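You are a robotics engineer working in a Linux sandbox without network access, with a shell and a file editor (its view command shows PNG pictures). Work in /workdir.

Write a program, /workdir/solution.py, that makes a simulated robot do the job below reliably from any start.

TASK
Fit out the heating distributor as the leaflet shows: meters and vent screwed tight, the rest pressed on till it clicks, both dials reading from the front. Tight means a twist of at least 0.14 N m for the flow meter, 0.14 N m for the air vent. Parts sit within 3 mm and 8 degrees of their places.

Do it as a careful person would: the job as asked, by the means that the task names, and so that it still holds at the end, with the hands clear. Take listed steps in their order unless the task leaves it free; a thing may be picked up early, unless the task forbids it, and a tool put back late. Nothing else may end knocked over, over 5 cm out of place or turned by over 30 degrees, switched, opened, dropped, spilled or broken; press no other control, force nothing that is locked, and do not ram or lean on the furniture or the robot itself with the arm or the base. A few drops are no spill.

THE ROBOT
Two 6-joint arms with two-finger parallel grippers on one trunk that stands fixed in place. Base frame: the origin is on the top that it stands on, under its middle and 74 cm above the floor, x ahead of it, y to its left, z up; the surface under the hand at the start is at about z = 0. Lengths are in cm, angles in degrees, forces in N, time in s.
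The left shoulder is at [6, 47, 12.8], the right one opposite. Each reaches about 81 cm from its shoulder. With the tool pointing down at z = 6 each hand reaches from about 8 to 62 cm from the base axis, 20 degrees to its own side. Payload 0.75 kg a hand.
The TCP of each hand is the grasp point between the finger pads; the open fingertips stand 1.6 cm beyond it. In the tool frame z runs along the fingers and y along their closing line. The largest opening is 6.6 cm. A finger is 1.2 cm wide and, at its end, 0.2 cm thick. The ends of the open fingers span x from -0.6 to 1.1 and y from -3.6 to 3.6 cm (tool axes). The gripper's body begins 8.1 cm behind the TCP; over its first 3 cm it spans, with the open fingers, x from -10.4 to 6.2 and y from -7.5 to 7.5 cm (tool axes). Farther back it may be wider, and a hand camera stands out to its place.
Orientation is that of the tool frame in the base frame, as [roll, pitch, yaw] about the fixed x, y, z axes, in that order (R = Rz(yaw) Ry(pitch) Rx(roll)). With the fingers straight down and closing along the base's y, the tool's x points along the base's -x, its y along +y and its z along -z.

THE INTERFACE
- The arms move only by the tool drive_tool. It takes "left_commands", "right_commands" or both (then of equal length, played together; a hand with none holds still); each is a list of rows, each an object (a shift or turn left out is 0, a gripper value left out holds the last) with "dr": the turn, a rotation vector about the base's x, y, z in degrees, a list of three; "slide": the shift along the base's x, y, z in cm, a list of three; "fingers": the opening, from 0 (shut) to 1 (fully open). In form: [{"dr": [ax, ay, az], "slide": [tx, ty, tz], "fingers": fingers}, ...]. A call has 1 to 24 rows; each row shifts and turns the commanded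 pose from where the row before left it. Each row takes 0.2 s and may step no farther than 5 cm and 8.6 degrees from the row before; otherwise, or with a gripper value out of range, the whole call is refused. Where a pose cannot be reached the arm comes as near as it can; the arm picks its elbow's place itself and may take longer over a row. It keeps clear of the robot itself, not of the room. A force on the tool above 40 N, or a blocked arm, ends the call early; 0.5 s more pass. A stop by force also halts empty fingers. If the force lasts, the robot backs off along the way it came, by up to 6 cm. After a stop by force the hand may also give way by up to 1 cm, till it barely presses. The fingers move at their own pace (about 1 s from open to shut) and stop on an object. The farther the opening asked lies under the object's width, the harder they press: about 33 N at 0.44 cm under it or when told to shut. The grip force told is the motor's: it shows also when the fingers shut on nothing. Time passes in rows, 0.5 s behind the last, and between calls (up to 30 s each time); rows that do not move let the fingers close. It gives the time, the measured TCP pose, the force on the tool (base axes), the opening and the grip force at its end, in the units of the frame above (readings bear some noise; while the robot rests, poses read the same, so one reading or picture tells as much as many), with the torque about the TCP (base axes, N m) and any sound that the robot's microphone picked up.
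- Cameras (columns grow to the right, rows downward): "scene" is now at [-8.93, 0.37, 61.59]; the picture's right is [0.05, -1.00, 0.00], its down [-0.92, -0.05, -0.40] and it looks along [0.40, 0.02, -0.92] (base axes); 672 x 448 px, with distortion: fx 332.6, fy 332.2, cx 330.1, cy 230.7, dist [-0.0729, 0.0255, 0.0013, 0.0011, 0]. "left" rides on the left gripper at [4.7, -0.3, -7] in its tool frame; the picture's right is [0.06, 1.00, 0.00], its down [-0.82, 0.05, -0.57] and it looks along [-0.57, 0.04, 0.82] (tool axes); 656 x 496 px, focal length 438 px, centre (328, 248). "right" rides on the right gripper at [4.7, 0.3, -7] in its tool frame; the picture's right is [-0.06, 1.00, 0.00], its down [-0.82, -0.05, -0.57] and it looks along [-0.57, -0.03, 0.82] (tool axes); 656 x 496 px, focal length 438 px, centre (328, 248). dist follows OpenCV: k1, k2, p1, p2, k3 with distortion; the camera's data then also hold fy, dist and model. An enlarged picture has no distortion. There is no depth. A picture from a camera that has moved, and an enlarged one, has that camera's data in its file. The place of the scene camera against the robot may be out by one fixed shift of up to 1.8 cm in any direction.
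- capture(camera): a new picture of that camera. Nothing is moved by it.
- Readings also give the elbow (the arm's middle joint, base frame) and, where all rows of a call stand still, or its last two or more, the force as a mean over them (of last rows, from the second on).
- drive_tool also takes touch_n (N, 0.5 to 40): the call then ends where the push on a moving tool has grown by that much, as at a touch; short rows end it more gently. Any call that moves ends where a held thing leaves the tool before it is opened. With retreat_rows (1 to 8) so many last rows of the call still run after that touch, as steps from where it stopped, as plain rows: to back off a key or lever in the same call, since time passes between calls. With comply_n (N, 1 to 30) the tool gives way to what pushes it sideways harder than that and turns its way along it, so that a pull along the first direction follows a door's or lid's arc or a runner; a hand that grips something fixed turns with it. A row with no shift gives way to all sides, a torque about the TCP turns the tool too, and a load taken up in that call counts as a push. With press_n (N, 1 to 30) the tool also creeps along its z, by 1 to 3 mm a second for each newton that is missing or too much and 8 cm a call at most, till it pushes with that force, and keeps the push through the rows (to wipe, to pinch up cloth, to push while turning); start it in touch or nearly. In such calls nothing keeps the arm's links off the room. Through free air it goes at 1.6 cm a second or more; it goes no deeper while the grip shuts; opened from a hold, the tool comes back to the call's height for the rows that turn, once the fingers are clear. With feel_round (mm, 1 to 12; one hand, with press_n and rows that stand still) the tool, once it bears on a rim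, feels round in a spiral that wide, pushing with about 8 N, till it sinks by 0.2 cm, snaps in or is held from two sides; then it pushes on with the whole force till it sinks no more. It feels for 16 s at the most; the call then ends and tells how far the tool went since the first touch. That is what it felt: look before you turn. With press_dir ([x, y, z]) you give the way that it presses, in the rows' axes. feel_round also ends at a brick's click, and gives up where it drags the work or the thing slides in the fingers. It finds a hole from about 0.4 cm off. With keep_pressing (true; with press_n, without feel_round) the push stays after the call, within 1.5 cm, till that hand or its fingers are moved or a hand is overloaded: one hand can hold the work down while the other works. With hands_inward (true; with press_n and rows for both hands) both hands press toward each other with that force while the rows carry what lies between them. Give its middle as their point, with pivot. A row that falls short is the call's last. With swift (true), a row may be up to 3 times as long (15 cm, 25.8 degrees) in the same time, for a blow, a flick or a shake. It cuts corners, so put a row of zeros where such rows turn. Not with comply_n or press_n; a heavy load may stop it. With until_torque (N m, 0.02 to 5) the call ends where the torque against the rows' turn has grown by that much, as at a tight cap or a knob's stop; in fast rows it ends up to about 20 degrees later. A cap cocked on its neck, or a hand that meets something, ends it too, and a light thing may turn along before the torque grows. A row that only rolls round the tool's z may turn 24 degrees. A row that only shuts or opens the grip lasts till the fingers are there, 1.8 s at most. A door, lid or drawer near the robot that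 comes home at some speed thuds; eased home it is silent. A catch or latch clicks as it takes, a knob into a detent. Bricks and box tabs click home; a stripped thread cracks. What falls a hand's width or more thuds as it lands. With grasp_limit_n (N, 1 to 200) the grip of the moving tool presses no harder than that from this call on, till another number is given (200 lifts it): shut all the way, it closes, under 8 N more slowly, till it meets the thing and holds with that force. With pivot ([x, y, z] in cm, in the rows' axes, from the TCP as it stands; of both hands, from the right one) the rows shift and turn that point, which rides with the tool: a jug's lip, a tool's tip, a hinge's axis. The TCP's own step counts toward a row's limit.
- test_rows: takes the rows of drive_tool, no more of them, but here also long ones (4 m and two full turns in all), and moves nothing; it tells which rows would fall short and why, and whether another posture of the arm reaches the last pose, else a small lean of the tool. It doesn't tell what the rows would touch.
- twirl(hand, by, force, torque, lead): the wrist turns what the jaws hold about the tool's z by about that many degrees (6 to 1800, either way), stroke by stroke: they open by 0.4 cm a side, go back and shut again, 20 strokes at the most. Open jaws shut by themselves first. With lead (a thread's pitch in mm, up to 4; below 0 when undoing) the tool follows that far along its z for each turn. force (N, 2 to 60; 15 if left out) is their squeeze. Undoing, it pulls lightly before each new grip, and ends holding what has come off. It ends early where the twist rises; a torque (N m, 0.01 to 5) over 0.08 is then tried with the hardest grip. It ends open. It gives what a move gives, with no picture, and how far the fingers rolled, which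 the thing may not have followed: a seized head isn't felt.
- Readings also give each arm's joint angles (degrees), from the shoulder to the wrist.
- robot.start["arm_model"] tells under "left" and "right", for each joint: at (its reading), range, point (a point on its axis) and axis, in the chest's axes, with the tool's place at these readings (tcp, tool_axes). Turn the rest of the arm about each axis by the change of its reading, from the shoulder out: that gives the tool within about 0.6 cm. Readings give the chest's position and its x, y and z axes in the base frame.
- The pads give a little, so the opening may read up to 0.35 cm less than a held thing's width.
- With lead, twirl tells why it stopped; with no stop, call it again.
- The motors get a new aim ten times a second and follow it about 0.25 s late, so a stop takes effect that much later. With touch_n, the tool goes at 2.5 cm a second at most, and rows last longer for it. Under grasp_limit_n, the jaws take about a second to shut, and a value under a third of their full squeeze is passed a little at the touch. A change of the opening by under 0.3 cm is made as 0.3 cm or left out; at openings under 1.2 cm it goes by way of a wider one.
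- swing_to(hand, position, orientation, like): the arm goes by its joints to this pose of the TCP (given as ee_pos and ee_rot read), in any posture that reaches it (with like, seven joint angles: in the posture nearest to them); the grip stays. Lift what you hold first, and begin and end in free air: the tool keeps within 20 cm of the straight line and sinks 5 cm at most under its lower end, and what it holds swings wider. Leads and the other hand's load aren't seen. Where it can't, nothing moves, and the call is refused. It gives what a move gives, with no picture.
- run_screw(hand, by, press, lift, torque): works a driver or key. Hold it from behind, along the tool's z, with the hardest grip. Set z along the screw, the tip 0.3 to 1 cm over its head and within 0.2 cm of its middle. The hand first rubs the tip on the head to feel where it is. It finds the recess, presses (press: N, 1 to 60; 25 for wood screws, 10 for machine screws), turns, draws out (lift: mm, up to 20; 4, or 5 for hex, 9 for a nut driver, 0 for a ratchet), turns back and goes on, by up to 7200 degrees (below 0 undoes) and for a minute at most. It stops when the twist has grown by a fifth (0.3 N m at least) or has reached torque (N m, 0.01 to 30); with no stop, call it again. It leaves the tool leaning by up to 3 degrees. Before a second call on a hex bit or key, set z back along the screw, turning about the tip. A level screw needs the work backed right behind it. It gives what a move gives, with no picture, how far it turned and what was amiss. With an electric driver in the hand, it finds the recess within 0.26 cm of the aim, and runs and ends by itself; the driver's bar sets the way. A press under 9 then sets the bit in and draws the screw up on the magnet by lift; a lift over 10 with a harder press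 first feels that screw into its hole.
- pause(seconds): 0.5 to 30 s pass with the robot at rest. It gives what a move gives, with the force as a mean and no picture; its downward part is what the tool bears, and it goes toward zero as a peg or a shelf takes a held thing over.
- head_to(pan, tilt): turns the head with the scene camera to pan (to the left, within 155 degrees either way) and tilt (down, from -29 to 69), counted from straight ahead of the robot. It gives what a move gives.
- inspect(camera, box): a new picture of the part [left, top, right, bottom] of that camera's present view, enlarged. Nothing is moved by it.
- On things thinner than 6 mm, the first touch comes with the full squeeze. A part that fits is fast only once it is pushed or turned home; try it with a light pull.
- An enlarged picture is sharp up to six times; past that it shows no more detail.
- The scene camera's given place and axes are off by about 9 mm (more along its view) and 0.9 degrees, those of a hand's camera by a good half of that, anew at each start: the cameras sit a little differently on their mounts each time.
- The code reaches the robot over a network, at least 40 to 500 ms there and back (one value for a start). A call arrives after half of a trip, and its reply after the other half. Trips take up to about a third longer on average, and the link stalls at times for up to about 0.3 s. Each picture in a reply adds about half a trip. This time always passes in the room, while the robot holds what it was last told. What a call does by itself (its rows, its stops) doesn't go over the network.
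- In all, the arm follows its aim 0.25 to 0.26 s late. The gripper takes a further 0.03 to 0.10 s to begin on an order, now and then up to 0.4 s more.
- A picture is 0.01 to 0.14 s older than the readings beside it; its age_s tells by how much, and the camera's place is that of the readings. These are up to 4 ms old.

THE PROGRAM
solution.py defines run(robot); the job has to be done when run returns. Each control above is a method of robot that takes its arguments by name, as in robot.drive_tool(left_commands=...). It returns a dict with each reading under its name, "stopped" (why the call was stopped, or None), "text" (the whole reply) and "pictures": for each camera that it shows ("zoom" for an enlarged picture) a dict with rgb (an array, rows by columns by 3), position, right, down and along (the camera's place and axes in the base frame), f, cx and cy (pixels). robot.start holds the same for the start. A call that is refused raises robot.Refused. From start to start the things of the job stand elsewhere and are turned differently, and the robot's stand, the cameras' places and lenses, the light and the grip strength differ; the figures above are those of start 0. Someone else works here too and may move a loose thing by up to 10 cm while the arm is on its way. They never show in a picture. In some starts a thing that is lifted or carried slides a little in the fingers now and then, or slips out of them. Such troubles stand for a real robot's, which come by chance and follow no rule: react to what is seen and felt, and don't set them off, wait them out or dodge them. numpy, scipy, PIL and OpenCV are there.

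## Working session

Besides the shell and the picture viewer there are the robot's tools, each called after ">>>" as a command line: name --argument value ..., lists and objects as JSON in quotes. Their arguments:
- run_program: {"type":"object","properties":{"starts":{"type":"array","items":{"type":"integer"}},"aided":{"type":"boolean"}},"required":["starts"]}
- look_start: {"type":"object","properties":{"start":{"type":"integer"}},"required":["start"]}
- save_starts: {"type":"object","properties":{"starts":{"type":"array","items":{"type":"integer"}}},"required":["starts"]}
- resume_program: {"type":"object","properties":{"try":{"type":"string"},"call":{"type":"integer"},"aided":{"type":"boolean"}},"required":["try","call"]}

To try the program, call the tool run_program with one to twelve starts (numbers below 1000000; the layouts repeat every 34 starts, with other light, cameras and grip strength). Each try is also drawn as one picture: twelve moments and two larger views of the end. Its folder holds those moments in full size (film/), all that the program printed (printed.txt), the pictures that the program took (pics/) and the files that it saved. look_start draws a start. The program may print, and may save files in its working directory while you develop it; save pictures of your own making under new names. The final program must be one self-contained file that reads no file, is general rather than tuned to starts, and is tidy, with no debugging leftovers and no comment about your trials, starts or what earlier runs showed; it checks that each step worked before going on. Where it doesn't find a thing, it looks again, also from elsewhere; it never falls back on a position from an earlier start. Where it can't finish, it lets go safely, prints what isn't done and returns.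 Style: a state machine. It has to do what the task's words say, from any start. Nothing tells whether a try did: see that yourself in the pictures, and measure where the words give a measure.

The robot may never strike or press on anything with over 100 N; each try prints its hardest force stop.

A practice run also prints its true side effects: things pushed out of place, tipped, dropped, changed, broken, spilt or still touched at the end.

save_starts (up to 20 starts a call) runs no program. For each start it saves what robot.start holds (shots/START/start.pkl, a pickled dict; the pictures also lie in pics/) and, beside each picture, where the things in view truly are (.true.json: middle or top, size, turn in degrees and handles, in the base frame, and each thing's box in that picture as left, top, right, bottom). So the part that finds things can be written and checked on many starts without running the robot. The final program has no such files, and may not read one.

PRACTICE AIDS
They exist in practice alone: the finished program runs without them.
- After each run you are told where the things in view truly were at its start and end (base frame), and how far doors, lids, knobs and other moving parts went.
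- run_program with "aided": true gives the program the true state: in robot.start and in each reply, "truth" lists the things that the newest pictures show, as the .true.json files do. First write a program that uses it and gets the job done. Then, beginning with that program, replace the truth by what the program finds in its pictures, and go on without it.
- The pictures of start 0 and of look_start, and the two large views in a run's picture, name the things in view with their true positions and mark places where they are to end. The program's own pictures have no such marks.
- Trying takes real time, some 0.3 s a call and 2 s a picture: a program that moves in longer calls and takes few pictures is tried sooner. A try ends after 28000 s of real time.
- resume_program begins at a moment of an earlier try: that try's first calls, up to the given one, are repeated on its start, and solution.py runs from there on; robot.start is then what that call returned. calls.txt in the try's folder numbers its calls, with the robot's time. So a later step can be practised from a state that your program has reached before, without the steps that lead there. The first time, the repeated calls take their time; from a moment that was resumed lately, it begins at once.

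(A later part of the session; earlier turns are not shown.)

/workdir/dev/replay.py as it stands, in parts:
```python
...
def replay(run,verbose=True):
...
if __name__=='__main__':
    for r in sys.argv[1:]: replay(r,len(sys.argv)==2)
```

```bash
cd /workdir; cat src/g_world.py; sed -n '/^class Calibration/,$p' src/d_kinematics.py
```

```text
# ----------------------------------------------------------------- the world

# How far a part may be from where it is thought to be, as shifts and turns.
ROUGHLY, NEARLY = [0.6, 0.6, 0.2, 6, 6, 6], [0.2, 0.2, 0.12, 3, 3, 3]
SEATED, COCKED = [0.15, 0.15, 0.3, 4, 4, 4], [0.3, 0.3, 0.8, 10, 10, 4]


@dataclass(eq=False)
class Part:
    kind: Kind
    pose: np.ndarray        # in the base frame; on a seat, in the distributor's frame
    trust: float = 0.0
    seat: int = None
    home: bool = False
    turned: float = 0.0     # how far it has been screwed in
    refused: tuple = ()     # the seats where it didn't click, once for each time
    balked: bool = False    # whether it still sits in the last of them
    tugs: int = 0           # how often it has stuck there when it was to be lifted
    first_x: float = 0.0    # how far ahead it lay when it was first seen


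def rise_of(part):
    """How far a seated part is over home."""
    return part.pose[2, 3] - part.kind.seats[part.seat][2]


def sits(part):
    """Whether a part is on its seat, if only cocked, rather than beside it or tipped over."""
    kind = part.kind
    aside = length((place(part.pose, kind.solid.middle) - kind.seats[part.seat])[:2])
    upright = angle(part.pose[:3, 2], Z) < (35 if kind.tread else 14)
    return aside < 0.8 and upright and rise_of(part) < kind.mouth + (0.9 if kind in HOOPS else 0.1)


def tidied(kind, frame):
    """A part's pose with y level. Hoops are the same either way up, and what nearly stands, stands."""
    axis = frame[:3, 2] * (-1 if kind in HOOPS and frame[2, 2] < 0 else 1)
    tilt = angle(axis, Z)
    tilt = 0 if tilt < 3 else 180 if tilt > 177 else tilt
    return pose(place(frame, kind.solid.middle)) @ about(2, bearing(axis)) @ about(1, tilt) @ pose(-kind.solid.middle)


class World:
    """Where things are, as far as the cameras have told."""

    def __init__(self, calibration):
        self.calibration = calibration
        self.parts = []
        self.gone = []          # parts that weren't found again
        self.blanks = []        # kinds and places where a near look found nothing
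        self.shunned = []       # tool poses at which something went wrong
        self.barred = []        # tool poses on the way to which the arm met something
        self.leaflet = self.distributor = self.bench = self.ground = None

    def find_sites(self, view):
        """Finds the bench and the distributor in a scene view, and tells whether both are there."""
        balance(view, pose((32, 0, 0)), [])
        bench, bench_score = find_site(view, BENCH_MARKS, np.arange(-30, 31, 1.5))
        balance(view, bench, [])
        distributor, score = find_site(view, DISTRIBUTOR_MARKS, np.arange(0, 360, 3))
        if bench_score < 0.08 or score < 0.4:
            return False
        self.calibration.set_site(BENCH, bench, 2)
        self.calibration.set_site(DISTRIBUTOR, distributor, 2)
        found = self.learn_sites(view)
        self.find_leaflet(view)
        return found

    def learn_sites(self, view):
        """Fits the distributor and the bench in a view, and tells whether both were recognised."""
        fits = [self.calibration.see(view, DISTRIBUTOR),
                self.calibration.see(view, BENCH, [Body(DISTRIBUTOR, self.calibration.site(DISTRIBUTOR))])]
        self.distributor = self.calibration.site(DISTRIBUTOR)
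        self.set_bench(self.calibration.site(BENCH))
        return all(fits)

    def set_bench(self, frame):
        self.bench, self.ground = frame, Terrain([Body(block, frame) for block in BENCH.blocks])

    def follow_bench(self, view):
        """Takes over the bench's pose from a scene view if it has been pushed."""
        guess, _ = find_site(view, BENCH_MARKS, bearing(self.bench[:3, 0]) + np.arange(-9, 10, 1.5))
        fit = view.locate(BENCH, guess, certainty([1, 1, 0.01, 0.05, 0.05, 1]), self.bodies())
        if fit.support > 0.55 and length(place(fit.pose - self.bench, BENCH.blocks[0].corners)).max() > 0.8:
            self.set_bench(fit.pose)

    def find_leaflet(self, view):
        guess, _ = find_site(view, LEAFLET_MARKS, [bearing(self.bench[:3, 0])])
        prior = certainty([0.4, 0.4, 0.01, 0.05, 0.05, 0.1])
        self.leaflet = view.locate(LEAFLET_EDGES, guess, prior, self.occluders()).pose

    def seat(self, kind, index):
        return self.distributor @ pose(kind.seats[index])

    def seat_at(self, kind, frame):
        """The seat on whose axis a part at this pose is, and how far over home; else None and no end."""
        offsets = place(inverse(self.distributor), frame[:3, 3]) - kind.seats
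        index = int(length(offsets[:, :2]).argmin())
        return (index, offsets[index, 2]) if length(offsets[index, :2]) < 0.8 else (None, np.inf)

    def pose_of(self, part):
        return part.pose if part.seat is None else self.distributor @ part.pose

    def middle_of(self, part):
        return place(self.pose_of(part), part.kind.solid.middle)

    def grasp_frame(self, part):
        """The pose to grasp a part at: square on its seat, or else no lower than on the ground."""
        if part.seat is not None:
            return self.seat(part.kind, part.seat) @ pose(Z * np.clip(rise_of(part), 0, part.kind.entry))
        holes = place(self.bench, np.reshape(part.kind.holes, (-1, 3)))
        if np.any(length(holes - part.pose[:3, 3]) < 0.9):
            return part.pose
        sunk = -self.ground.headroom(place(part.pose, part.kind.solid.skin(0.5)), -0.4)
        return shifted(part.pose, Z * np.clip(sunk, 0, 0.25))

    def loose(self, kind):
        return [part for part in self.parts if part.kind is kind and part.seat is None]

    def seated(self, kind, index):
        return next((part for part in self.parts if part.kind is kind and part.seat == index), None)

    def is_home(self, kind, index):
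        return any(part.home for part in self.parts if part.kind is kind and part.seat == index)

    def is_ready(self, kind, index):
        return kind not in RESTS_ON or self.is_home(RESTS_ON[kind], index)

    def is_astray(self, part):
        """Whether a part sits where it has just failed to click, or on one that has come loose."""
        perched = part.seat is not None and not part.home
        return perched and (part.balked or not self.is_ready(part.kind, part.seat))

    def mismatch(self, part, index):
        """How unlikely a loose part is to click in a seat.

        The heads look alike, but each clicks on one valve only. They are tried in the order in which they lay.
        """
        if part.kind is not ACTUATOR:
            return 0
        before = sum(other.first_x > part.first_x for other in self.loose(ACTUATOR))
        turn_of_seat = sum(not self.seated(ACTUATOR, other) for other in range(index))
        return 30 * abs(before - turn_of_seat) + 120 * part.refused.count(index)

    def urgency(self, part):
        """A part that lies near the seats gets harder to reach as they fill."""
        seats = place(self.distributor, part.kind.seats)
        return 8 * ramp(length((seats - self.middle_of(part))[:, :2]).min(), 14, 10)

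    def neighbours(self, part, reach):
        """The loose parts round this one, the nearest first."""
        apart = {other: length(self.middle_of(other) - self.middle_of(part))
                 for other in self.parts if other.seat is None and other is not part}
        return sorted((other for other in apart if apart[other] < reach), key=apart.get)

    def bodies_of(self, parts, but=()):
        return [Body(part.kind.solid, self.pose_of(part)) for part in parts if part not in but]

    def fixtures(self):
        return [Body(DISTRIBUTOR, self.distributor), *(Body(block, self.distributor) for block in DISTRIBUTOR_FEET),
                *(Body(block, np.eye(4)) for block in STANDS)]

    def bodies(self, but=()):
        """Everything that stands on the bench and the table."""
        return [*self.fixtures(), Body(LEAFLET, self.leaflet), *self.bodies_of(self.parts, but)]

    def terrain(self, but=()):
        return Terrain([*self.fixtures(), Body(POST, np.eye(4)), *(Body(step, self.leaflet) for step in LEAFLET_STEPS),
                        *(Body(block, self.bench) for block in BENCH.blocks), *self.bodies_of(self.parts, but)])

    def occluders(self, but=()):
        return [Body(DISTRIBUTOR, self.distributor), *(Body(block, self.bench) for block in BENCH.blocks),
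                *self.bodies_of(self.parts, but)]

    def prepare(self, view):
        """Balances a view's colours and learns where the distributor is now, if that shows."""
        balance(view, self.bench, self.bodies())
        self.calibration.loosen(DISTRIBUTOR, 0.12)
        fit = self.calibration.see(view, DISTRIBUTOR, self.bodies_of(self.parts))
        if fit:
            self.distributor = self.calibration.site(DISTRIBUTOR) if view.source[0] == "scene" else fit.pose
        return fit

    def track(self, view, part, frame, spread, axes=np.eye(3), pivot=None):
        """Fits a part near a pose. It may have shifted along the axes and turned about the pivot, or its middle."""
        others, solid = self.occluders([part]), part.kind.solid
        pivot = place(frame, solid.middle) if pivot is None else pivot
        fit = view.locate(solid, frame, certainty(spread, axes, pivot - frame[:3, 3]), others)
        return judged(view, part.kind, fit, others, in_front=True)

    def spot(self, view, part, spread, afresh=False):
        """Looks for a part near its place and takes over what is seen; `afresh`, however it may be turned."""
        frame = self.pose_of(part)
        found = [self.track(view, part, frame, spread)]
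        if afresh and part.seat is None:
            fresh = sight(view, part.kind, self.middle_of(part), self.bench, self.ground, self.bodies([part]))
            if fresh:
                fresh = self.track(view, part, fresh.pose, NEARLY)
                found.append(fresh._replace(evidence=0.85 * fresh.evidence))
        elif afresh and not (recognisable(found[0]) and found[0].support > 0.6):
            tilts = [np.eye(4), *(pose(0.5 * Z) @ about(2, way) @ about(1, 22) for way in range(0, 360, 72))]
            found += [self.track(view, part, frame @ tilt, COCKED) for tilt in tilts]
        best = max(filter(recognisable, found), key=merit, default=None)
        if best:
            part.pose, part.trust = inverse(self.distributor) @ best.pose, quality(best) + 0.3
            if part.seat is None or not sits(part):
                part.pose, part.seat, part.balked = tidied(part.kind, best.pose), None, False
        return best is not None

    def spot_held(self, view, part, tool, grasp, slack):
        """The pose of a part in the fingers, or None. It may have slid by about `slack` cm, or swung."""
        def seen(spread, swing=0, slide=0):
            frame = tool @ pose(Z) @ about(1, swing) @ pose(-Z) @ inverse(grasp) @ pose(Z * slide)
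            return self.track(view, part, frame, [spread, 0.04, spread, 1, min(18 * spread, 9), 1],
                              tool[:3, :3], place(tool, Z))

        def likeness(sighting):
            return sighting.support + 0.2 * (sighting.agreement + sighting.share)

        def is_plain(sighting):
            return recognisable(sighting) or sighting.support > 0.55 and sighting.share > 0.2

        best = seen(slack)
        if best.support < 0.68:
            others = [seen(0.7, swing=swing) for swing in (0, 14, -14, 30, -30)]
            others += [seen(0.7, slide=slide) for slide in (1.6, -1.6, -3.2) if abs(slide) < part.kind.height - 3]
            if not any(map(is_plain, (best, *others))):
                others = [seen(1.0, swing=swing) for swing in range(45, 316, 18)]
            other = max(others, key=likeness)
            best = other if likeness(other) > likeness(best) + 0.05 else best
        return best.pose if is_plain(best) else None

    def forget(self, part):
        self.parts.remove(part)
        self.gone.append(part)
        self.blanks.append((part.kind, self.middle_of(part)))

    def is_gone(self, view, part):
        """Whether the part's place shows clearly, and without it."""
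        fit = Fit(self.pose_of(part), 1.0, 0, None)
        sighting = judged(view, part.kind, fit, self.occluders([part]), in_front=True)
        return sighting.share > 0.6 and sighting.agreement < 0.35

    def missing(self, kind):
        return len(kind.seats) - sum(part.kind is kind for part in self.parts)

    def check_neighbours(self, view, part):
        """Brings the loose parts round this one up to date, and notices ones that were hidden."""
        for other in self.neighbours(part, 12):
            if not self.spot(view, other, ROUGHLY) and self.is_gone(view, other):
                self.forget(other)
        self.fill_in(view)

    def admit(self, part):
        """Takes in a part that has been seen, unless near looks have shown that place to be empty."""
        middle = self.middle_of(part)
        part.trust -= 0.3 * sum(kind is part.kind and length(point - middle) < 1.5 for kind, point in self.blanks)
        if part.trust > 1.15:
            self.parts.append(part)
            former = next((old for old in reversed(self.gone) if old.kind is part.kind), None)
            part.first_x, part.refused = (former.first_x, former.refused) if former else (middle[0], ())
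            part.balked = part.seat in part.refused
            self.gone = [old for old in self.gone if old is not former]

    def check_seats(self, view):
        """Notices parts that have fallen into seats, or that were given up there too soon."""
        for kind, index in {(part.kind, index) for part in self.gone for index in range(len(part.kind.seats))}:
            if self.missing(kind) > 0 and self.is_ready(kind, index) and not self.seated(kind, index):
                sighting = self.track(view, Part(kind, None), self.seat(kind, index) @ pose(0.3 * Z), SEATED)
                if believable(sighting) and sighting.agreement > 0.6:
                    self.admit(Part(kind, inverse(self.distributor) @ sighting.pose, quality(sighting) + 0.2, index))

    def fill_in(self, view):
        """Looks for the parts that are missing, leaving the known ones as they are."""
        self.check_seats(view)
        for found in find_parts(view, [kind for kind in KINDS if self.missing(kind) > 0],
                                self.bench, self.ground, self.bodies()):
            if self.missing(found.kind) > 0 and not self.twin_of(found):
                self.admit(Part(found.kind, tidied(found.kind, found.pose), quality(found)))

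    def twin_of(self, sighting):
        middle = place(sighting.pose, sighting.kind.solid.middle)
        return next((part for part in self.loose(sighting.kind) if length(self.middle_of(part) - middle) < 2), None)

    def survey(self, view):
        """Brings all the loose parts up to date with a view of the whole table."""
        loose, fresh = [part for part in self.parts if part.seat is None], []
        self.check_seats(view)
        for found in find_parts(view, KINDS, self.bench, self.ground, self.bodies(loose)):
            twin = self.twin_of(found)
            if twin in loose:
                loose.remove(twin)
                if twin.trust < quality(found) + 0.1 or not self.spot(view, twin, NEARLY):
                    twin.pose, twin.trust = tidied(found.kind, found.pose), quality(found)
            else:
                fresh.append(Part(found.kind, tidied(found.kind, found.pose), quality(found)))
        for part in loose:
            if self.is_gone(view, part):
                self.parts.remove(part)
                self.gone.append(part)
        for part in fresh:
            self.admit(part)
        for kind in KINDS:
            for part in sorted(self.loose(kind), key=lambda part: part.trust)[:max(-self.missing(kind), 0)]:
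                self.parts.remove(part)


class Calibration:
    """A Kalman filter over what is unknown at a start, fed by pictures of known shapes.

    Its state holds each arm's joint offsets and camera mount error, the scene camera's
    error, and the x, y and yaw of the distributor and of the bench.
    """

    OFFSETS = {"left": slice(0, 6), "right": slice(6, 12)}
    MOUNT = {"left": slice(12, 18), "right": slice(18, 24), "scene": slice(24, 30)}
    SITE = {DISTRIBUTOR: slice(30, 33), BENCH: slice(33, 36)}
    NOISE = {DISTRIBUTOR: np.diag(np.square([0.02, 0.02, 0.03, 0.07, 0.07, 0.07])),
             BENCH: np.diag(np.square([0.1, 0.1, 0.15, 0.3, 0.3, 0.2]))}

    def __init__(self, start):
        joints, mount = [0.7, 0.7, 0.8, 2.2, 2.2, 2.5], [0.5] * 3 + [0.35] * 3
        self.state = np.zeros(36)
        self.spread = np.diag(np.square(joints * 2 + mount * 2 + [1.2] * 3 + [0.7] * 3 + [2.0] * 6))
        self.nominal = {hand: inverse(read_pose(start, hand)) @ camera_pose(start["pictures"][hand])
                        for hand in HANDS}

    def offsets(self, hand):
        return self.state[self.OFFSETS[hand]]

    def mount(self, hand, state=None):
        return nudged(self.nominal[hand], (self.state if state is None else state)[self.MOUNT[hand]])

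    def camera(self, name, told, state=None):
        """A camera's true pose from its arm's read joints or, for the scene camera, its told pose."""
        state = self.state if state is None else state
        if name == "scene":
            return told @ nudged(np.eye(4), state[self.MOUNT[name]])
        return tool_at(name, told + state[self.OFFSETS[name]]) @ self.mount(name, state)

    def site(self, solid, state=None):
        x, y, yaw = (self.state if state is None else state)[self.SITE[solid]]
        return pose((x, y, 0)) @ about(2, yaw)

    def set_site(self, solid, frame, doubt):
        index = self.SITE[solid]
        self.state[index] = *frame[:2, 3], bearing(frame[:3, 0])
        self.spread[index] = self.spread[:, index] = 0
        self.loosen(solid, doubt)

    def loosen(self, solid, doubt):
        """Allows for a solid having shifted by about this much."""
        self.spread[self.SITE[solid], self.SITE[solid]] += np.diag(np.square([doubt, doubt, 2 * doubt]))

    def slopes(self, predict, state):
        base = predict(state)
        turns = np.array([predict(state + step) for step in np.eye(len(state)) * 1e-4])
        spin = Rotation.from_matrix(turns[:, :3, :3] @ base[:3, :3].T).as_rotvec(degrees=True)
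        return base, np.c_[turns[:, :3, 3] - base[:3, 3], spin].T / 1e-4

    def observe(self, view, solid, predict, noise, others=(), least=0.55, start=None):
        """Fits a solid whose apparent pose depends on the state, and learns from the fit."""
        expected, slopes = self.slopes(predict, self.state)
        prior = np.linalg.inv(4 * (slopes @ self.spread @ slopes.T + noise))
        fit = view.locate(solid, expected, prior, others, start)
        if fit.count < 45 or fit.support < least + 0.1 * (fit.count < 100):
            return None
        noise = noise + np.linalg.inv(fit.information + 1e-3 * np.eye(6))
        state = self.state
        for _ in range(3):
            surprise = twist_to(expected, fit.pose) + slopes @ (state - self.state)
            weight = np.linalg.inv(slopes @ self.spread @ slopes.T + noise)
            gain = self.spread @ slopes.T @ weight
            state, shrink = self.state + gain @ surprise, gain @ slopes
            if np.abs(gain @ surprise).max() < 0.2:
                break
            expected, slopes = self.slopes(predict, state)
        if surprise @ weight @ surprise > (200 if fit.support > 0.68 and fit.count > 500 else 40):
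            return None
        self.state, self.spread = state, self.spread - shrink @ self.spread
        self.spread = (self.spread + self.spread.T) / 2
        return fit

    def see(self, view, solid, others=()):
        """Learns from the distributor or the bench in a view, and gives its pose as that view has it."""
        camera = view.camera
        to_origin = lever(self.site(solid)[:3, 3] - view.at_height(view.centre, PORT_TOP))
        fit = self.observe(view, solid,
                           lambda state: camera @ inverse(self.camera(*view.source, state)) @ self.site(solid, state),
                           to_origin @ self.NOISE[solid] @ to_origin.T, others)
        view.camera = self.camera(*view.source)
        return fit and fit._replace(pose=view.camera @ inverse(camera) @ fit.pose)

    def view(self, picture, name, told, opening=None):
        view = View(picture, self.camera(name, told), (name, told))
        if name != "scene":
            view.riders = finger_bodies(inverse(self.mount(name)), opening)
        return view

    def see_fingers(self, picture, hand):
        """Learns the camera's place on the hand from the edges of the dark, open fingers."""
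        view = View(picture, self.mount(hand))
        points, tangents = OPEN_FINGER_EDGES.points[::9], OPEN_FINGER_EDGES.tangents[::9]
        pixels, normals, _ = view.outline(np.eye(4), points, tangents)
        outward = view.bare(view.eye + view.rays(pixels + 40 * normals), finger_bodies(np.eye(4), FULL_OPENING))
        normals *= np.where(outward, 1, -1)[:, None]
        slopes = np.dstack(np.gradient(cv2.GaussianBlur(view.tone.mean(2), (0, 0), 4), axis=(1, 0)))
        slopes = np.pad(slopes / (length(slopes)[..., None] + 0.03), ((1, 1), (1, 1), (0, 0)))
        shifts = np.array(list(itertools.product(np.arange(-2.1, 2.11, 0.12), repeat=3)))
        pixels = np.clip(view.pixels(points + shifts[:, None]) + 1.5, 0, view.size + 1).astype(int)
        best = shifts[np.sum(slopes[pixels[..., 1], pixels[..., 0]] * normals, (1, 2)).argmax()]
        start = view.refine(OPEN_FINGER_EDGES, pose(best), certainty([0.3] * 6), widths=(8, 6, 4, 2)).pose
        return self.observe(view, OPEN_FINGER_EDGES, lambda state: view.camera @ inverse(self.mount(hand, state)),
                            np.diag(np.square([0.02, 0.02, 0.04, 0.2, 0.2, 0.2])), least=0.8, start=start)
```

```bash
cd /workdir; grep -n "def get_bearings" -A48 src/i_job.py; sed -n '/^def balance/,/^def sight/p' src/f_finding.py | head -120; ls runs | sed 's/_.*//' | sort | uniq -c | tail -15; nproc; cd dev; python3 replay.py 041_start255
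```

```text
240:    def get_bearings(self):
241-        """Finds the furniture and the parts, and learns the errors of cameras and joints."""
242-        world = self.world
243-        for hand, arm in self.arms.items():
244-            self.calibration.see_fingers(self.robot.start["pictures"][hand], hand)
245-            arm.follow([joints_for(hand, PARKED[hand])])
246-        for pan in (0, 12, -12):
247-            scene = self.scene(pan)
248-            if world.find_sites(scene):
249-                break
250-        else:
251-            print("The distributor can't be found.")
252-            return self.report
253-        world.survey(scene)
254-        for hand, side in zip(HANDS, (1, -1)):
255-            self.use(hand)
256-            middle = world.distributor[:3, 3] + 8 * Z
257-            for shift, distance, spin, lean in (((0, 5), 25, 0, 10), ((0, 7), 20, 45, 0), ((-2, 3), 20, -40, 20)):
258-                self.travel(looking_at(hand, middle + (shift[0], side * shift[1], 0), distance, spin, lean))
259-                world.learn_sites(self.arm.look())
260-            self.travel(looking_at(hand, (30, side * 32, 1), 32))
261-            world.learn_sites(self.arm.look())
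262-        scene.camera = self.calibration.camera(*scene.source)
263-        world.learn_sites(scene)
264-        world.find_leaflet(scene)
265-        world.parts.clear()
266-        world.survey(scene)
267-        return self.choose
268-
269-    def choose(self):
270-        """Takes up the next seat in the leaflet's order, and the part that is easiest to bring there."""
271-        world = self.world
272-        for arm in self.arms.values():
273-            arm.clicks = 0
274-        if self.task and world.is_home(*self.task):
275-            for index in range(len(self.task[0].seats)):
276-                self.setbacks[self.task[0], index] = 0
277-        tasks, stray = self.open_tasks(), next(filter(world.is_astray, world.parts), None)
278-        if not tasks and not stray:
279-            return self.finish
280-        self.task = kind, index = self.next_task(tasks, stray)
281-        seated = world.seated(kind, index)
282-        parts = [stray or seated] if stray or seated else world.loose(kind)
283-        if not parts or not (stray or seated) and world.missing(kind) > 0 and kind not in self.searched:
284-            return self.search
285-        fetch = bool(stray or not seated)
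286-        self.plan = Plan(world, kind, index, fetch, aside=fetch and seated not in (None, stray))
287-        stances = {part: self.plan.best_pick(part, self.arms) for part in parts}
288-        self.part = min(parts, key=lambda part: min(stances[part].cost, 99) - part.trust - world.urgency(part)
def balance(view, bench, others):
    """Takes out the picture's brightness and colour cast, going by the board and the table."""
    points = view.at_height(grid(*(np.linspace(4, n - 5, 45) for n in view.size)), BOARD_TOP)
    local = place(inverse(bench), points)[..., :2]
    seen = view.bare(points, others) & np.all((local > TABLE_LOW) & (local < TABLE_HIGH), -1)
    board = np.all(np.abs(local) < BOARD_HALF, -1)
    if np.sum(seen & board) > 150:
        seen &= board
    if seen.sum() > 20:
        ratios = view.sample(points) / np.where(board[..., None], BOARD_COLOUR, TABLE_COLOUR)
        ratios = np.log(ratios[seen] + 0.01)
        view.gain *= np.exp(np.median(ratios - ratios[:, 1:2], 0) + np.percentile(ratios[:, 1], 60))


def find_site(view, marks, yaws):
    """Where on the table a pattern of painted marks fits best, and how well."""
    maps = {(point[2], paint): None for point, paint, _ in marks}
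    for height, paint in maps:
        shown = paints_of(view.sample(plan_at(height)))[paint]
        maps[height, paint] = np.pad(cv2.GaussianBlur(shown, (0, 0), 0.8), 120)
    best, (rows, columns) = (0, None), PLAN.shape[:2]
    for yaw in yaws:
        score = np.zeros((rows, columns), np.float32)
        for point, paint, weight in marks:
            i, j = np.round(place(about(2, yaw), point)[:2] / PLAN_CELL).astype(int) + 120
            score += weight * maps[point[2], paint][i:i + rows, j:j + columns]
        if score.max() > best[0]:
            best = score.max(), pose((*PLAN.reshape(-1, 2)[score.argmax()], 0)) @ about(2, yaw)
    return best[1], best[0] / sum(max(weight, 0) for _, _, weight in marks)


def paints_seen(kind, eye, points):
    """The paint and the distance of a part on each line of sight, in the part's own frame; no paint beside it."""
    met = kind.solid.meet(eye, unit(points.reshape(-1, 3) - eye)).reshape(*points.shape[:-1], -1)
    return np.where(np.isfinite(met.min(-1)), kind.solid.paints[met.argmin(-1)], ""), met.min(-1)


@functools.cache
def stamp_of(kind, slant):
    """A part's paints, a rim round them and the grain of its edges, its axis at this slant to the line of sight."""
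    count = 2 * int((kind.solid.size + 0.5) / STAMP_CELL)
    steps = np.arange(-count, count + 1) * STAMP_CELL / 2
    to_part = pose(kind.solid.middle) @ about(1, -slant)
    eye = place(to_part, -40 * Z)
    seen, _ = paints_seen(kind, eye, place(to_part, np.pad(grid(steps, steps), ((0, 0), (0, 0), (0, 1)))))
    rim = cv2.dilate((seen != "").astype(np.uint8), np.ones((7, 7))) > (seen != "")
    points, tangents = kind.solid.edges(eye)
    bare = kind.solid.depth(eye, unit(points - eye)) > length(points - eye) - 0.25
    points, runs = place(inverse(to_part), points[bare]), tangents[bare] @ to_part[:3, :2]
    cells = np.round(points[:, :2] / (1 + points[:, 2:] / 40) / (STAMP_CELL / 2)).astype(int) + count
    edges = np.zeros(seen.shape, complex)
    np.add.at(edges, tuple(cells.T), -EDGE_WEIGHT * (runs @ [1, 1j]) ** 2 / (length(runs) + 0.05))
    layers = np.dstack([*(seen == paint for paint in np.unique(kind.solid.paints)), rim, edges.real, edges.imag])
    return cv2.GaussianBlur(layers.astype(np.float32), (0, 0), 1.0)


@functools.cache
def resting_axes(kind):
    """Directions that a resting part's axis may have, and how likely each is."""
    found = [(about(2, heading) @ about(1, tilt), weight) for tilts, weight in zip(kind.tilts, (1, 0.9))
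             for tilt in tilts
             for heading in np.linspace(0, 360, max(1, round(30 * np.sin(np.radians(tilt)))), endpoint=False)]
    return np.array([frame[:3, 2] for frame, _ in found]), np.array([weight for _, weight in found])


def blobs(view, kinds, bench, others):
    """Places where a kind's telling paint shows, with the kind."""
    if not kinds:
        return
    points = plan_at(2.5)
    local = place(inverse(bench), points)[..., :2]
    wanted = np.all((local > TABLE_LOW + [0, 2]) & (local < TABLE_HIGH - [4, 2]), -1)
    wanted &= length(points - view.eye) < min(view.focal / 8.5, view.eye[2] / 0.45)
    wanted[wanted] = view.bare(points[wanted], others)
    shown = paints_of(view.sample(points))
    wanted = cv2.erode(wanted.astype(np.float32), np.ones((3, 3)))
    for kind in kinds:
        paint, width = shown[kind.paint] * wanted, 0.75 * kind.radius / PLAN_CELL
        near, far = (cv2.GaussianBlur(paint, (0, 0), sigma) for sigma in (width, 2.5 * width))
        area = (near - far) * 12 * (width * PLAN_CELL) ** 2
        peaks = (area > kind.area) & (area == cv2.dilate(area, np.ones((7, 7))))
        found = list(points[peaks][np.argsort(-area[peaks])][:16])
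        for hole in kind.holes:
            point = view.at_height(view.pixels(place(bench, hole + kind.solid.middle)), 2.5)
            if wanted.ravel()[length(points - point).argmin()] and all(length(point - other) > 1.5 for other in found):
                found.append(point)
        yield from ((kind, point) for point in found)


def likely_poses(view, kind, point, others):
    """Poses of a part near a point whose paints and edges match the picture's; their depth is still open."""
    count = int((kind.solid.size + 0.5) / STAMP_CELL)
    points, axes = view.across(point, count * STAMP_CELL + 2, STAMP_CELL)
    colours = view.sample(view.across(point, count * STAMP_CELL + 2, STAMP_CELL / 2)[0])
    shown = paints_of(colours)
    paints = np.dstack([*(2 * shown[paint] - 1 for paint in np.unique(kind.solid.paints)), -0.6 * shown[kind.paint]])
    in_sight = view.shows(points.reshape(-1, 3), others).reshape(*points.shape[:2], 1)
    layers = np.dstack([cv2.pyrDown(paints) * view.bare(points, others)[..., None],
                        cv2.pyrDown(grain_of(np.log(colours + 25)) * np.float32([-1, 1])) * in_sight])
    directions, weights = resting_axes(kind)
    size, stamps = 2 * count + 1, []
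    for direction in directions @ axes:
        matrix = cv2.getRotationMatrix2D((2.0 * count,) * 2, float(bearing(direction)), 0.5) - [0, 0, count]
        stamps.append(cv2.warpAffine(stamp_of(kind, 6 * round(angle(direction, Z) / 6)), matrix, (size, size)))
        stamps[-1][..., -2:] = stamps[-1][..., -2:] @ about(2, -2 * bearing(direction))[:2, :2]
    windows = np.lib.stride_tricks.sliding_window_view(layers, stamps[0].shape)
    scores = windows.reshape(-1, stamps[0].size) @ np.reshape(stamps, (len(stamps), -1)).T * STAMP_CELL ** 2
    middles = points[count:-count, count:-count].reshape(-1, 3)[scores.argmax(0)]
    scores, found = scores.max(0) * weights, []
    least = max(kind.area, 0.7 * scores.max())
    count, apart = (6, 13) if kind.height < 2 else (3, 25)
    while len(found) < count:
        best = np.argmax(scores if found else scores * (weights == 1))
        if scores[best] > least:
            found.append(along_axis(middles[best], directions[best]) @ pose(-kind.solid.middle))
            scores[angle(directions, directions[best]) < (apart if len(found) > 1 else 10)] = 0
        elif scores.max() > least:
            weights = np.ones_like(weights)
        else:
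            break
      2 027
     12 028
     12 029
     12 030
     12 031
      3 032
      1 033
      1 034
     12 035
      3 036
      2 037
      1 038
     12 039
      3 040
      4 041
2
['D86/1948', 'B77/1268'] [ 31.6   3.8 -90.6  32.6   3.1  -0.6]
left ['D58/1378', 'B-'] [ 33.    0.9 -91.   34.    0.2  -1. ] [-0.  -0.7  0.2  1.1 -4.6  2.8] [ 2.6 -1.3  0.3 -0.1  0.1  0.4]
left ['D-', 'B-'] [ 33.    0.9 -91.   34.    0.2  -1. ] [-0.  -0.7  0.2  1.1 -4.6  2.8] [ 2.6 -1.3  0.3 -0.1  0.1  0.4]
left ['D-', 'B-'] [ 33.    0.9 -91.   34.    0.2  -1. ] [-0.  -0.7  0.2  1.1 -4.6  2.8] [ 2.6 -1.3  0.3 -0.1  0.1  0.4]
left ['D-', 'B-'] [ 33.    0.9 -91.   34.    0.2  -1. ] [-0.  -0.7  0.2  1.1 -4.6  2.8] [ 2.6 -1.3  0.3 -0.1  0.1  0.4]
right ['D61/1156', 'B-'] [ 31.8   0.2 -91.9  32.8  -0.5  -1.9] [-1.7  0.2 -0.8  2.5  2.4  5.4] [ 2.6 -0.2 -0.3 -0.1  0.5  1.2]
right ['D58/1511', 'B-'] [ 31.6   0.1 -92.2  32.6  -0.6  -2.2] [-1.6  0.  -0.6  2.7  2.7  5.7] [ 2.5 -0.  -0.4 -0.1  0.7  1.5]
right ['D63/1041', 'B-'] [ 31.7   0.  -91.7  32.7  -0.7  -1.7] [-1.9 -0.  -0.5  2.7  2.5  4.8] [ 3.  -0.2 -0.3 -0.1  0.4  1. ]
right ['D-', 'B-'] [ 31.7   0.  -91.7  32.7  -0.7  -1.7] [-1.9 -0.  -0.5  2.7  2.5  4.8] [ 3.  -0.2 -0.3 -0.1  0.4  1. ]
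041_start255 D86/1948 B77/1268 D58/1378 B- D- B- D- B- D- B- D61/1156 B- D58/1511 B- D63/1041 B- D- B- D86/1948 B77/1268 moved [ 0.1 -3.8 -1.1] scene [ 3.  -0.2 -0.3 -0.2  0.4  1. ]
```

```bash
cd /workdir/dev; ls ../runs | grep -E '^(02[89]|03[0-9]|04[01])_' > /tmp/runlist; wc -l /tmp/runlist; cat > rp.sh <<'E'
#!/bin/bash
# replays all listed runs on two cores
out=$1; n=$(wc -l < /tmp/runlist)
head -n $((n/2)) /tmp/runlist | OMP_NUM_THREADS=1 OPENBLAS_NUM_THREADS=1 xargs python3 replay.py > /tmp/rp_a.txt 2>&1 &
tail -n +$((n/2+1)) /tmp/runlist | OMP_NUM_THREADS=1 OPENBLAS_NUM_THREADS=1 xargs python3 replay.py > /tmp/rp_b.txt 2>&1
wait; cat /tmp/rp_a.txt /tmp/rp_b.txt > $out
E
chmod +x rp.sh; sed -i 's/for r in sys.argv\[1:\]: replay(r,len(sys.argv)==2)/for r in sys.argv[1:]:\n        try: replay(r,len(sys.argv)==2)\n        except AssertionError as e: print(r,"skipped")/' replay.py; time ./rp.sh /tmp/rp_base.txt; cut -c1-230 /tmp/rp_base.txt
```

```text
90 /tmp/runlist
028_start103 D87/1950 B81/1268 D81/1199 B67/374 D82/1317 B74/72 D77/1073 B56/397 D77/252 B73/368 D67/1051 B- D69/1532 B- D72/1149 B67/72 D- B69/410 D87/1950 B81/1268 moved [ 1.4  1.1 -0.7] scene [-1.4 -0.9 -0.4  0.8 -0.2  0.8]
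028_start106 D78/1972 B70/1244 D75/1472 B64/400 D73/971 B71/73 D78/993 B55/389 D75/496 B73/334 D74/1458 B61/358 D72/1527 B58/331 D74/1310 B- D- B66/392 D78/1972 B70/1243 moved [1.6 1.  0.1] scene [-0.3 -1.6 -1.1 -0.4 -0.5  0.2]
028_start68 D82/1944 B67/1264 D78/1313 B62/370 D79/740 B69/69 D76/1146 B57/477 D72/109 B71/313 D77/1552 B67/442 D74/1579 B66/314 D75/1299 B69/106 D- B63/363 D82/1944 B67/1264 moved [-1.4 -0.  -0.5] scene [ 0.2  1.3 -1.8  0.3 -0.1 
028_start69 D82/1948 B72/1263 D80/1350 B68/391 D82/1263 B75/62 D79/995 B- D75/335 B72/332 D73/1190 B60/391 D71/1596 B56/361 D75/1328 B68/78 D- B69/401 D82/1948 B72/1264 moved [ 1.9 -0.4 -1.4] scene [-0.5 -0.9  1.5  0.9  0.4  1.3]
028_start71 D85/1952 B79/1268 D71/1738 B61/436 D74/1026 B64/108 D74/1260 B- D- B70/517 D78/1370 B66/406 D76/1568 B56/311 D79/1371 B72/83 D72/348 B75/334 D85/1952 B79/1268 moved [ 0.3 -1.8 -0.5] scene [ 1.3 -0.1  0.   0.6  0.3  0.4
028_start73 D81/1941 B69/1262 D78/1376 B65/377 D81/793 B72/72 D77/1222 B58/481 D76/281 B72/329 D81/1166 B74/398 D79/1560 B70/312 D82/1300 B73/96 D- B76/385 D82/1941 B70/1262 moved [-1.3 -1.3 -1. ] scene [ 1.   0.7 -1.4 -0.3  0.2  
028_start74 D79/1942 B79/1208 D72/1627 B69/247 D71/866 B67/123 D72/1232 B62/448 D74/185 B71/350 D84/1509 B63/149 D77/1655 B72/228 D85/1401 B- D82/914 B80/298 D79/1931 B79/1208 moved [ 0.7 -1.7 -0.1] scene [ 1.5 -0.3 -1.2  0.8  0.4
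028_start75 D73/1934 B77/1245 D81/1443 B66/379 D77/1211 B76/79 D82/1223 B58/281 D71/184 B76/424 D79/1644 B62/291 D77/1319 B58/263 D74/1238 B- D71/595 B72/317 D73/1934 B77/1243 moved [ 2.   1.3 -0. ] scene [-1.1 -1.5  2.5 -0.  -0.3
028_start77 D85/1955 B77/1268 D83/1372 B70/408 D83/827 B67/93 D85/1159 B62/427 D- B72/425 D78/1175 B64/389 D78/1562 B60/317 D80/1353 B- D78/320 B72/329 D85/1955 B77/1268 moved [-1.1 -0.6  0.1] scene [-0.2  1.1 -1.5  0.6  0.8 -0.7]
028_start79 D80/1953 B72/1268 D78/1529 B66/439 D79/732 B72/95 D78/1096 B62/423 D77/54 B80/421 D81/1307 B73/378 D78/1594 B73/293 D79/1463 B69/89 D- B73/355 D80/1953 B72/1268 moved [-1.6  0.5  0.5] scene [-0.4  1.9 -0.6  0.5 -0.1 -0
028_start82 D81/1958 B73/1268 D75/1456 B- D74/746 B59/101 D74/1199 B- D- B77/364 D79/1260 B72/387 D73/1545 B60/287 D76/1403 B- D75/334 B68/329 D81/1958 B73/1268 moved [-0.6  0.4 -0.2] scene [-0.4  0.6 -1.4  1.1  0.3  0.1]
028_start83 D86/1956 B77/1268 D72/1527 B- D76/1016 B67/119 D73/1218 B- D- B66/356 D70/1604 B55/412 D67/1547 B- D71/1269 B- D65/402 B64/349 D86/1957 B77/1268 moved [-1.6 -0.3 -0.8] scene [-0.   1.2 -0.8 -0.2 -0.1  1. ]
029_start102 D82/1955 B77/1264 D75/1406 B59/404 D77/643 B69/90 D75/1100 B58/459 D70/335 B71/337 D78/1461 B69/439 D78/1616 B66/286 D80/1435 B66/82 D- B71/354 D82/1954 B77/1264 moved [-1.8  0.5 -0.7] scene [-1.3  1.6 -0.1  0.2  0.7 
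029_start104 D83/1952 B74/1268 D78/1469 B64/391 D81/1165 B74/101 D82/1159 B58/358 D- B76/401 D81/1473 B71/379 D76/1630 B64/270 D80/1516 B- D79/332 B76/361 D83/1952 B74/1268 moved [0.4 0.3 0.9] scene [-0.2  0.  -0.2  0.   0.2 -1.1]
029_start105 D84/1953 B77/1268 D79/1684 B62/423 D81/987 B70/104 D81/1245 B- D- B76/520 D70/1564 B56/433 D69/1516 B- D69/1259 B- D66/583 B65/321 D84/1953 B77/1268 moved [ 0.1 -1.  -0.3] scene [ 0.6 -0.8  0.7 -1.1  0.4  0.1]
029_start107 D87/1940 B79/1263 D79/1668 B64/415 D81/1007 B78/70 D78/1139 B59/423 D76/338 B75/328 D78/1286 B70/423 D77/1584 B62/302 D78/1344 B72/104 D- B73/376 D87/1940 B79/1263 moved [ 0.8 -1.2 -0.5] scene [ 1.  -0.1 -1.4  0.7  0.
029_start108 D78/1943 B65/1208 D72/1562 B66/264 D73/808 B66/101 D75/1108 B62/444 D68/336 B67/342 D74/1383 B- D67/1640 B68/208 D73/1389 B- D69/693 B64/286 D78/1943 B64/1208 moved [ 0.3 -0.2 -0.7] scene [-0.1  0.3  1.4 -0.  -0.   0.
029_start109 D73/1926 B78/1245 D79/1607 B63/359 D76/1094 B76/75 D81/1223 B57/373 D- B77/426 D81/1647 B68/313 D81/1304 B63/259 D78/1221 B- D77/606 B76/312 D73/1926 B78/1245 moved [1.3 0.1 0.1] scene [ 0.2 -1.5 -0.8  0.1  0.1 -0.1]
029_start110 D82/1959 B73/1268 D73/1474 B60/400 D76/1040 B67/101 D76/1301 B- D- B69/411 D73/1377 B61/396 D72/1560 B- D76/1293 B68/71 D70/283 B69/328 D82/1959 B73/1268 moved [-0.9 -1.3 -0.5] scene [ 0.8  1.5 -2.   0.6  0.1  0.5]
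029_start111 D86/1956 B83/1268 D76/1329 B65/390 D77/1084 B73/83 D80/1281 B60/421 D- B76/419 D77/1112 B70/372 D78/1535 B64/328 D82/1215 B- D75/338 B76/322 D86/1956 B83/1268 moved [-0.4 -1.8 -0.9] scene [ 0.6  0.7  0.7 -0.6  1.4  0.
029_start112 D86/1957 B77/1268 D80/1622 B69/413 D83/719 B75/86 D82/1310 B65/463 D- B75/363 D82/1315 B66/399 D76/1572 B58/282 D81/1431 B71/74 D78/351 B76/335 D86/1957 B77/1268 moved [-0.1 -1.3  0.2] scene [ 1.   0.2 -0.6  0.3  0.1 
029_start113 D79/1955 B67/1268 D80/1499 B61/431 D80/900 B78/124 D79/1115 B59/326 D- B75/337 D76/1254 B63/351 D71/1588 B61/303 D73/1422 B- D72/302 B65/356 D79/1955 B67/1268 moved [-1.8  0.4  0.4] scene [-0.4  1.5 -1.3  0.3 -0.2 -0.
029_start114 D81/1958 B66/1229 D74/1243 B59/222 D77/792 B63/100 D74/1276 B- D73/203 B69/406 D79/1182 B70/165 D78/1576 B75/462 D80/1390 B- D79/432 B74/319 D81/1958 B66/1229 moved [-2.1 -1.  -0.6] scene [-0.2  1.  -2.  -0.3  1.7 -0.
029_start137 D82/1949 B71/1264 D82/1431 B69/405 D83/1245 B75/83 D81/1038 B- D77/399 B77/380 D75/1179 B64/360 D72/1566 B60/381 D76/1275 B72/78 D- B70/405 D82/1950 B71/1264 moved [ 1.2 -0.4 -1.7] scene [-0.9 -1.   0.9  0.1  0.9  1.3
030_start115 D86/1956 B79/1268 D81/1450 B72/415 D83/1147 B87/91 D83/1039 B59/323 D- B76/418 D67/1111 B56/374 D69/1547 B- D71/1307 B67/71 D65/318 B70/324 D86/1956 B79/1268 moved [1.  0.4 0. ] scene [-0.  -0.   1.9  0.3 -0.9  0.6]
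030_start116 D82/1955 B76/1268 D75/1638 B- D81/880 B62/143 D76/1233 B- D- B74/439 D78/1327 B66/393 D72/1606 B55/334 D76/1428 B65/95 D72/331 B70/320 D82/1955 B76/1268 moved [-0.3  0.4  0.2] scene [-0.6  0.9  1.1  0.8  0.3 -0.5]
030_start117 D83/1954 B77/1268 D70/1550 B56/416 D71/1082 B72/104 D73/1068 B- D- B71/370 D70/1420 B58/392 D69/1598 B- D71/1466 B- D72/289 B69/351 D83/1954 B77/1268 moved [ 0.   0.7 -0.9] scene [-1.3 -0.1 -0.9 -0.1  0.9  0.5]
030_start118 D83/1952 B71/1268 D77/1553 B61/422 D79/1157 B72/95 D71/1101 B- D- B69/365 D76/1647 B64/403 D72/1593 B65/378 D75/1341 B70/94 D73/374 B69/310 D83/1952 B71/1268 moved [1.9 0.6 0.2] scene [-0.3 -1.5  1.2  0.3 -0.4 -0.1]
030_start136 D84/1948 B72/1265 D75/1369 B61/372 D80/886 B69/103 D77/1222 B58/459 D73/200 B70/354 D75/1439 B62/436 D74/1598 B64/303 D76/1391 B67/90 D- B66/317 D84/1948 B72/1265 moved [-1.9  0.  -1. ] scene [-1.7  0.8  0.1 -1.5  1.4
030_start140 D77/1962 B68/1244 D79/1460 B66/358 D79/994 B73/77 D81/1177 B59/423 D72/148 B71/356 D83/1453 B67/379 D82/1580 B61/315 D81/1288 B69/55 D- B67/390 D77/1962 B68/1244 moved [0.6 2.1 0.6] scene [-1.3  0.8  0.5  1.3 -0.7 -0.
030_start142 D80/1942 B78/1208 D75/1491 B73/247 D75/863 B73/87 D75/1211 B67/449 D75/233 B78/412 D80/1425 B58/101 D72/1653 B68/217 D80/1406 B- D77/803 B74/302 D80/1942 B78/1208 moved [ 0.  -0.  -0.4] scene [-0.4  0.2 -0.4 -0.2  0.5
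030_start143 D72/1922 B70/1245 D69/1609 B- D68/1124 B- D69/1351 B- D68/224 B63/351 D76/1652 B59/258 D76/1349 B63/265 D74/1242 B64/105 D73/547 B66/332 D72/1922 B70/1245 moved [ 1.8 -1.3 -0.7] scene [ 0.8 -1.1  0.5  0.3  0.5  0.5]
030_start144 D83/1955 B78/1268 D69/1387 B57/417 D75/873 B68/135 D70/1292 B- D- B64/340 D73/1424 B59/399 D74/1615 B55/292 D76/1503 B69/100 D74/338 B72/359 D83/1955 B78/1268 moved [-2.7 -0.6 -0.9] scene [-0.3  1.8 -1.2 -0.3  0.7  0.
030_start150 D78/1956 B70/1268 D76/1481 B56/411 D77/848 B61/126 D74/1179 B- D- B79/366 D81/1373 B75/386 D76/1657 B65/313 D77/1560 B72/88 D75/277 B70/363 D78/1956 B70/1268 moved [-1.3  1.9  1.4] scene [-0.5  1.3  0.3 -0.  -1.3 -0.9
030_start151 D84/1955 B79/1268 D66/1636 B56/415 D70/1103 B69/99 D68/1109 B- D- B72/424 D80/1448 B72/400 D81/1564 B65/398 D82/1399 B71/75 D77/322 B80/344 D84/1954 B79/1268 moved [ 0.3 -0.1 -1.5] scene [-1.3  0.2  1.4  0.7  1.1  1.1
030_start152 D85/1951 B78/1268 D66/1441 B56/412 D73/850 B66/104 D68/1300 B- D- B62/374 D82/1513 B68/414 D81/1585 B64/282 D83/1406 B71/84 D79/414 B79/355 D85/1951 B78/1268 moved [-1.4 -0.9 -1.5] scene [-0.6  1.6  0.4 -0.2  1.4  0.9
031_start138 D81/1958 B70/1268 D66/1476 B- D67/985 B- D66/1112 B- D- B70/409 D82/1422 B74/389 D78/1488 B68/309 D80/1153 B- D81/433 B74/295 D81/1958 B70/1268 moved [-0.4  0.5 -0.4] scene [-0.5  0.5  0.8 -0.  -0.3  0.7]
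031_start139 D82/1958 B76/1268 D83/1291 B68/406 D84/719 B77/104 D85/1233 B64/441 D- B78/515 D73/1325 B57/398 D72/1592 B- D74/1441 B- D72/354 B71/356 D82/1958 B76/1268 moved [-2.4 -0.2 -0.4] scene [-0.   1.6 -2.   0.1 -0.3  0.7]
031_start141 D83/1948 B70/1263 D82/1260 B68/348 D82/824 B77/85 D79/1076 B61/480 D81/225 B74/347 D77/1349 B68/425 D74/1633 B65/254 D77/1478 B69/101 D- B68/322 D83/1947 B70/1264 moved [-1.2  1.1 -0.3] scene [-0.5  0.9 -1.2  0.1 -0.8
031_start145 D84/1951 B77/1268 D70/1590 B59/411 D74/1189 B- D66/1080 B- D- B66/413 D79/1312 B68/402 D78/1553 B60/313 D81/1330 B- D79/407 B74/317 D84/1953 B77/1268 moved [ 1.6 -0.  -0.1] scene [ 0.1 -1.1  0.3  0.2 -0.2  0.3]
031_start146 D86/1955 B79/1268 D69/1650 B59/431 D75/758 B68/127 D69/1298 B- D- B73/473 D83/1329 B70/394 D79/1606 B60/330 D83/1414 B76/84 D79/348 B77/317 D86/1954 B79/1268 moved [-0.6  0.4 -0. ] scene [-0.2  0.7  0.1 -0.2 -0.4  0.3
031_start147 D79/1953 B68/1268 D82/1446 B64/414 D82/989 B80/101 D83/1168 B59/380 D- B74/409 D72/1222 B60/370 D69/1552 B- D72/1328 B71/75 D68/315 B67/345 D79/1953 B68/1268 moved [-1.3  0.3  0.5] scene [ 0.8  1.2  2.1 -0.6 -0.9  0.1
031_start148 D80/1952 B70/1230 D74/1466 B59/280 D78/1298 B64/111 D73/1270 B- D79/46 B66/358 D80/1261 B68/222 D78/1567 B64/261 D81/1404 B- D81/525 B71/332 D80/1952 B69/1230 moved [ 0.2 -0.1  0. ] scene [-0.1 -0.5 -0.4  0.   0.5 -0.
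031_start149 D81/1953 B72/1268 D82/1591 B70/425 D82/1066 B74/106 D81/1218 B- D- B72/412 D75/1173 B63/378 D72/1533 B59/297 D77/1297 B68/78 D73/439 B70/348 D81/1953 B72/1268 moved [ 0.1 -1.9  0. ] scene [ 1.7 -0.7 -1.  -0.1 -0.2  0.
031_start174 D83/1975 B80/1243 D72/1451 B65/353 D68/569 B70/74 D72/1213 B60/442 D65/399 B69/315 D83/1454 B68/376 D80/1597 B63/347 D80/1311 B69/53 D- B73/384 D83/1976 B80/1243 moved [-0.7 -1.6  0.2] scene [ 1.7  1.2  0.2  0.3  0.3 
031_start176 D79/1944 B73/1207 D70/1333 B66/184 D68/730 B69/122 D70/1343 B61/436 D68/190 B72/349 D75/1354 B- D73/1584 B75/195 D75/1287 B- D74/758 B71/280 D79/1945 B73/1207 moved [-1.3 -1.8  0.3] scene [ 1.8  1.4  0.3 -0.   0.5 -0.
031_start177 D75/1915 B74/1246 D72/1543 B60/356 D70/957 B- D75/1278 B55/386 D64/214 B67/426 D79/1599 B58/303 D79/1288 B58/268 D77/1180 B- D75/604 B72/291 D75/1915 B74/1246 moved [ 0.4 -0.8  0.3] scene [ 0.8 -0.3 -0.4 -0.1  0.4 -0.
031_start184 D79/1954 B70/1268 D78/1721 B58/408 D77/1030 B62/104 D76/1163 B- D- B78/363 D77/1528 B71/412 D71/1538 B59/291 D74/1422 B69/80 D73/414 B68/333 D79/1954 B70/1268 moved [1.8 0.3 0.9] scene [-0.2 -0.7  0.7  1.2  0.4 -1.1]
032_start180 D86/1949 B82/1268 D75/1661 B63/424 D81/871 B74/97 D78/1246 B57/396 D- B76/373 D82/1376 B72/407 D79/1581 B67/272 D82/1429 B72/78 D79/397 B80/339 D86/1949 B82/1268 moved [ 1.1 -0.3  0.1] scene [ 0.4 -0.7  0.8  0.3 -0.1 
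032_start182 D84/1953 B79/1230 D73/1611 B61/342 D75/1177 B78/85 D73/1130 B- D69/242 B74/407 D79/1259 B68/288 D79/1553 B59/258 D80/1261 B- D80/688 B72/303 D84/1953 B79/1230 moved [ 1.7 -0.2 -1.1] scene [-0.5 -0.6 -0.9  1.8  1.2  0.
032_start208 D80/1970 B73/1244 D72/1473 B62/340 D73/826 B- D72/1289 B56/428 D64/123 B62/345 D80/1506 B58/384 D76/1575 B55/296 D76/1353 B65/55 D- B68/395 D80/1972 B73/1244 moved [0.4 0.6 0.1] scene [-0.2 -0.5 -1.1  0.3  0.2 -0.3]
Traceback (most recent call last):
  File "/workdir/dev/replay.py", line 37, in <module>
    try: replay(r,len(sys.argv)==2)
         ~~~~~~^^^^^^^^^^^^^^^^^^^^
  File "/workdir/dev/replay.py", line 21, in replay
    start,whole,tiles,hands=setup(run); cal=fresh(start); W=World(cal); out=[]
                            ~~~~~^^^^^
  File "/workdir/dev/replay.py", line 10, in setup
    start={h:pic(f'/workdir/runs/{run}/pics/000_{h}.png') for h in HANDS}
             ~~~^^^^^^^^^^^^^^^^^^^^^^^^^^^^^^^^^^^^^^^^^
  File "/workdir/dev/replay.py", line 6, in pic
    d=json.load(open(f[:-4]+'.json')); d['rgb']=cv2.imread(f)[...,::-1].copy(); return d
                ~~~~^^^^^^^^^^^^^^^^
FileNotFoundError: [Errno 2] No such file or directory: '/workdir/runs/033_start208/pics/000_left.json'
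real	3m5.326s
user	3m21.433s
sys	0m5.080s
```

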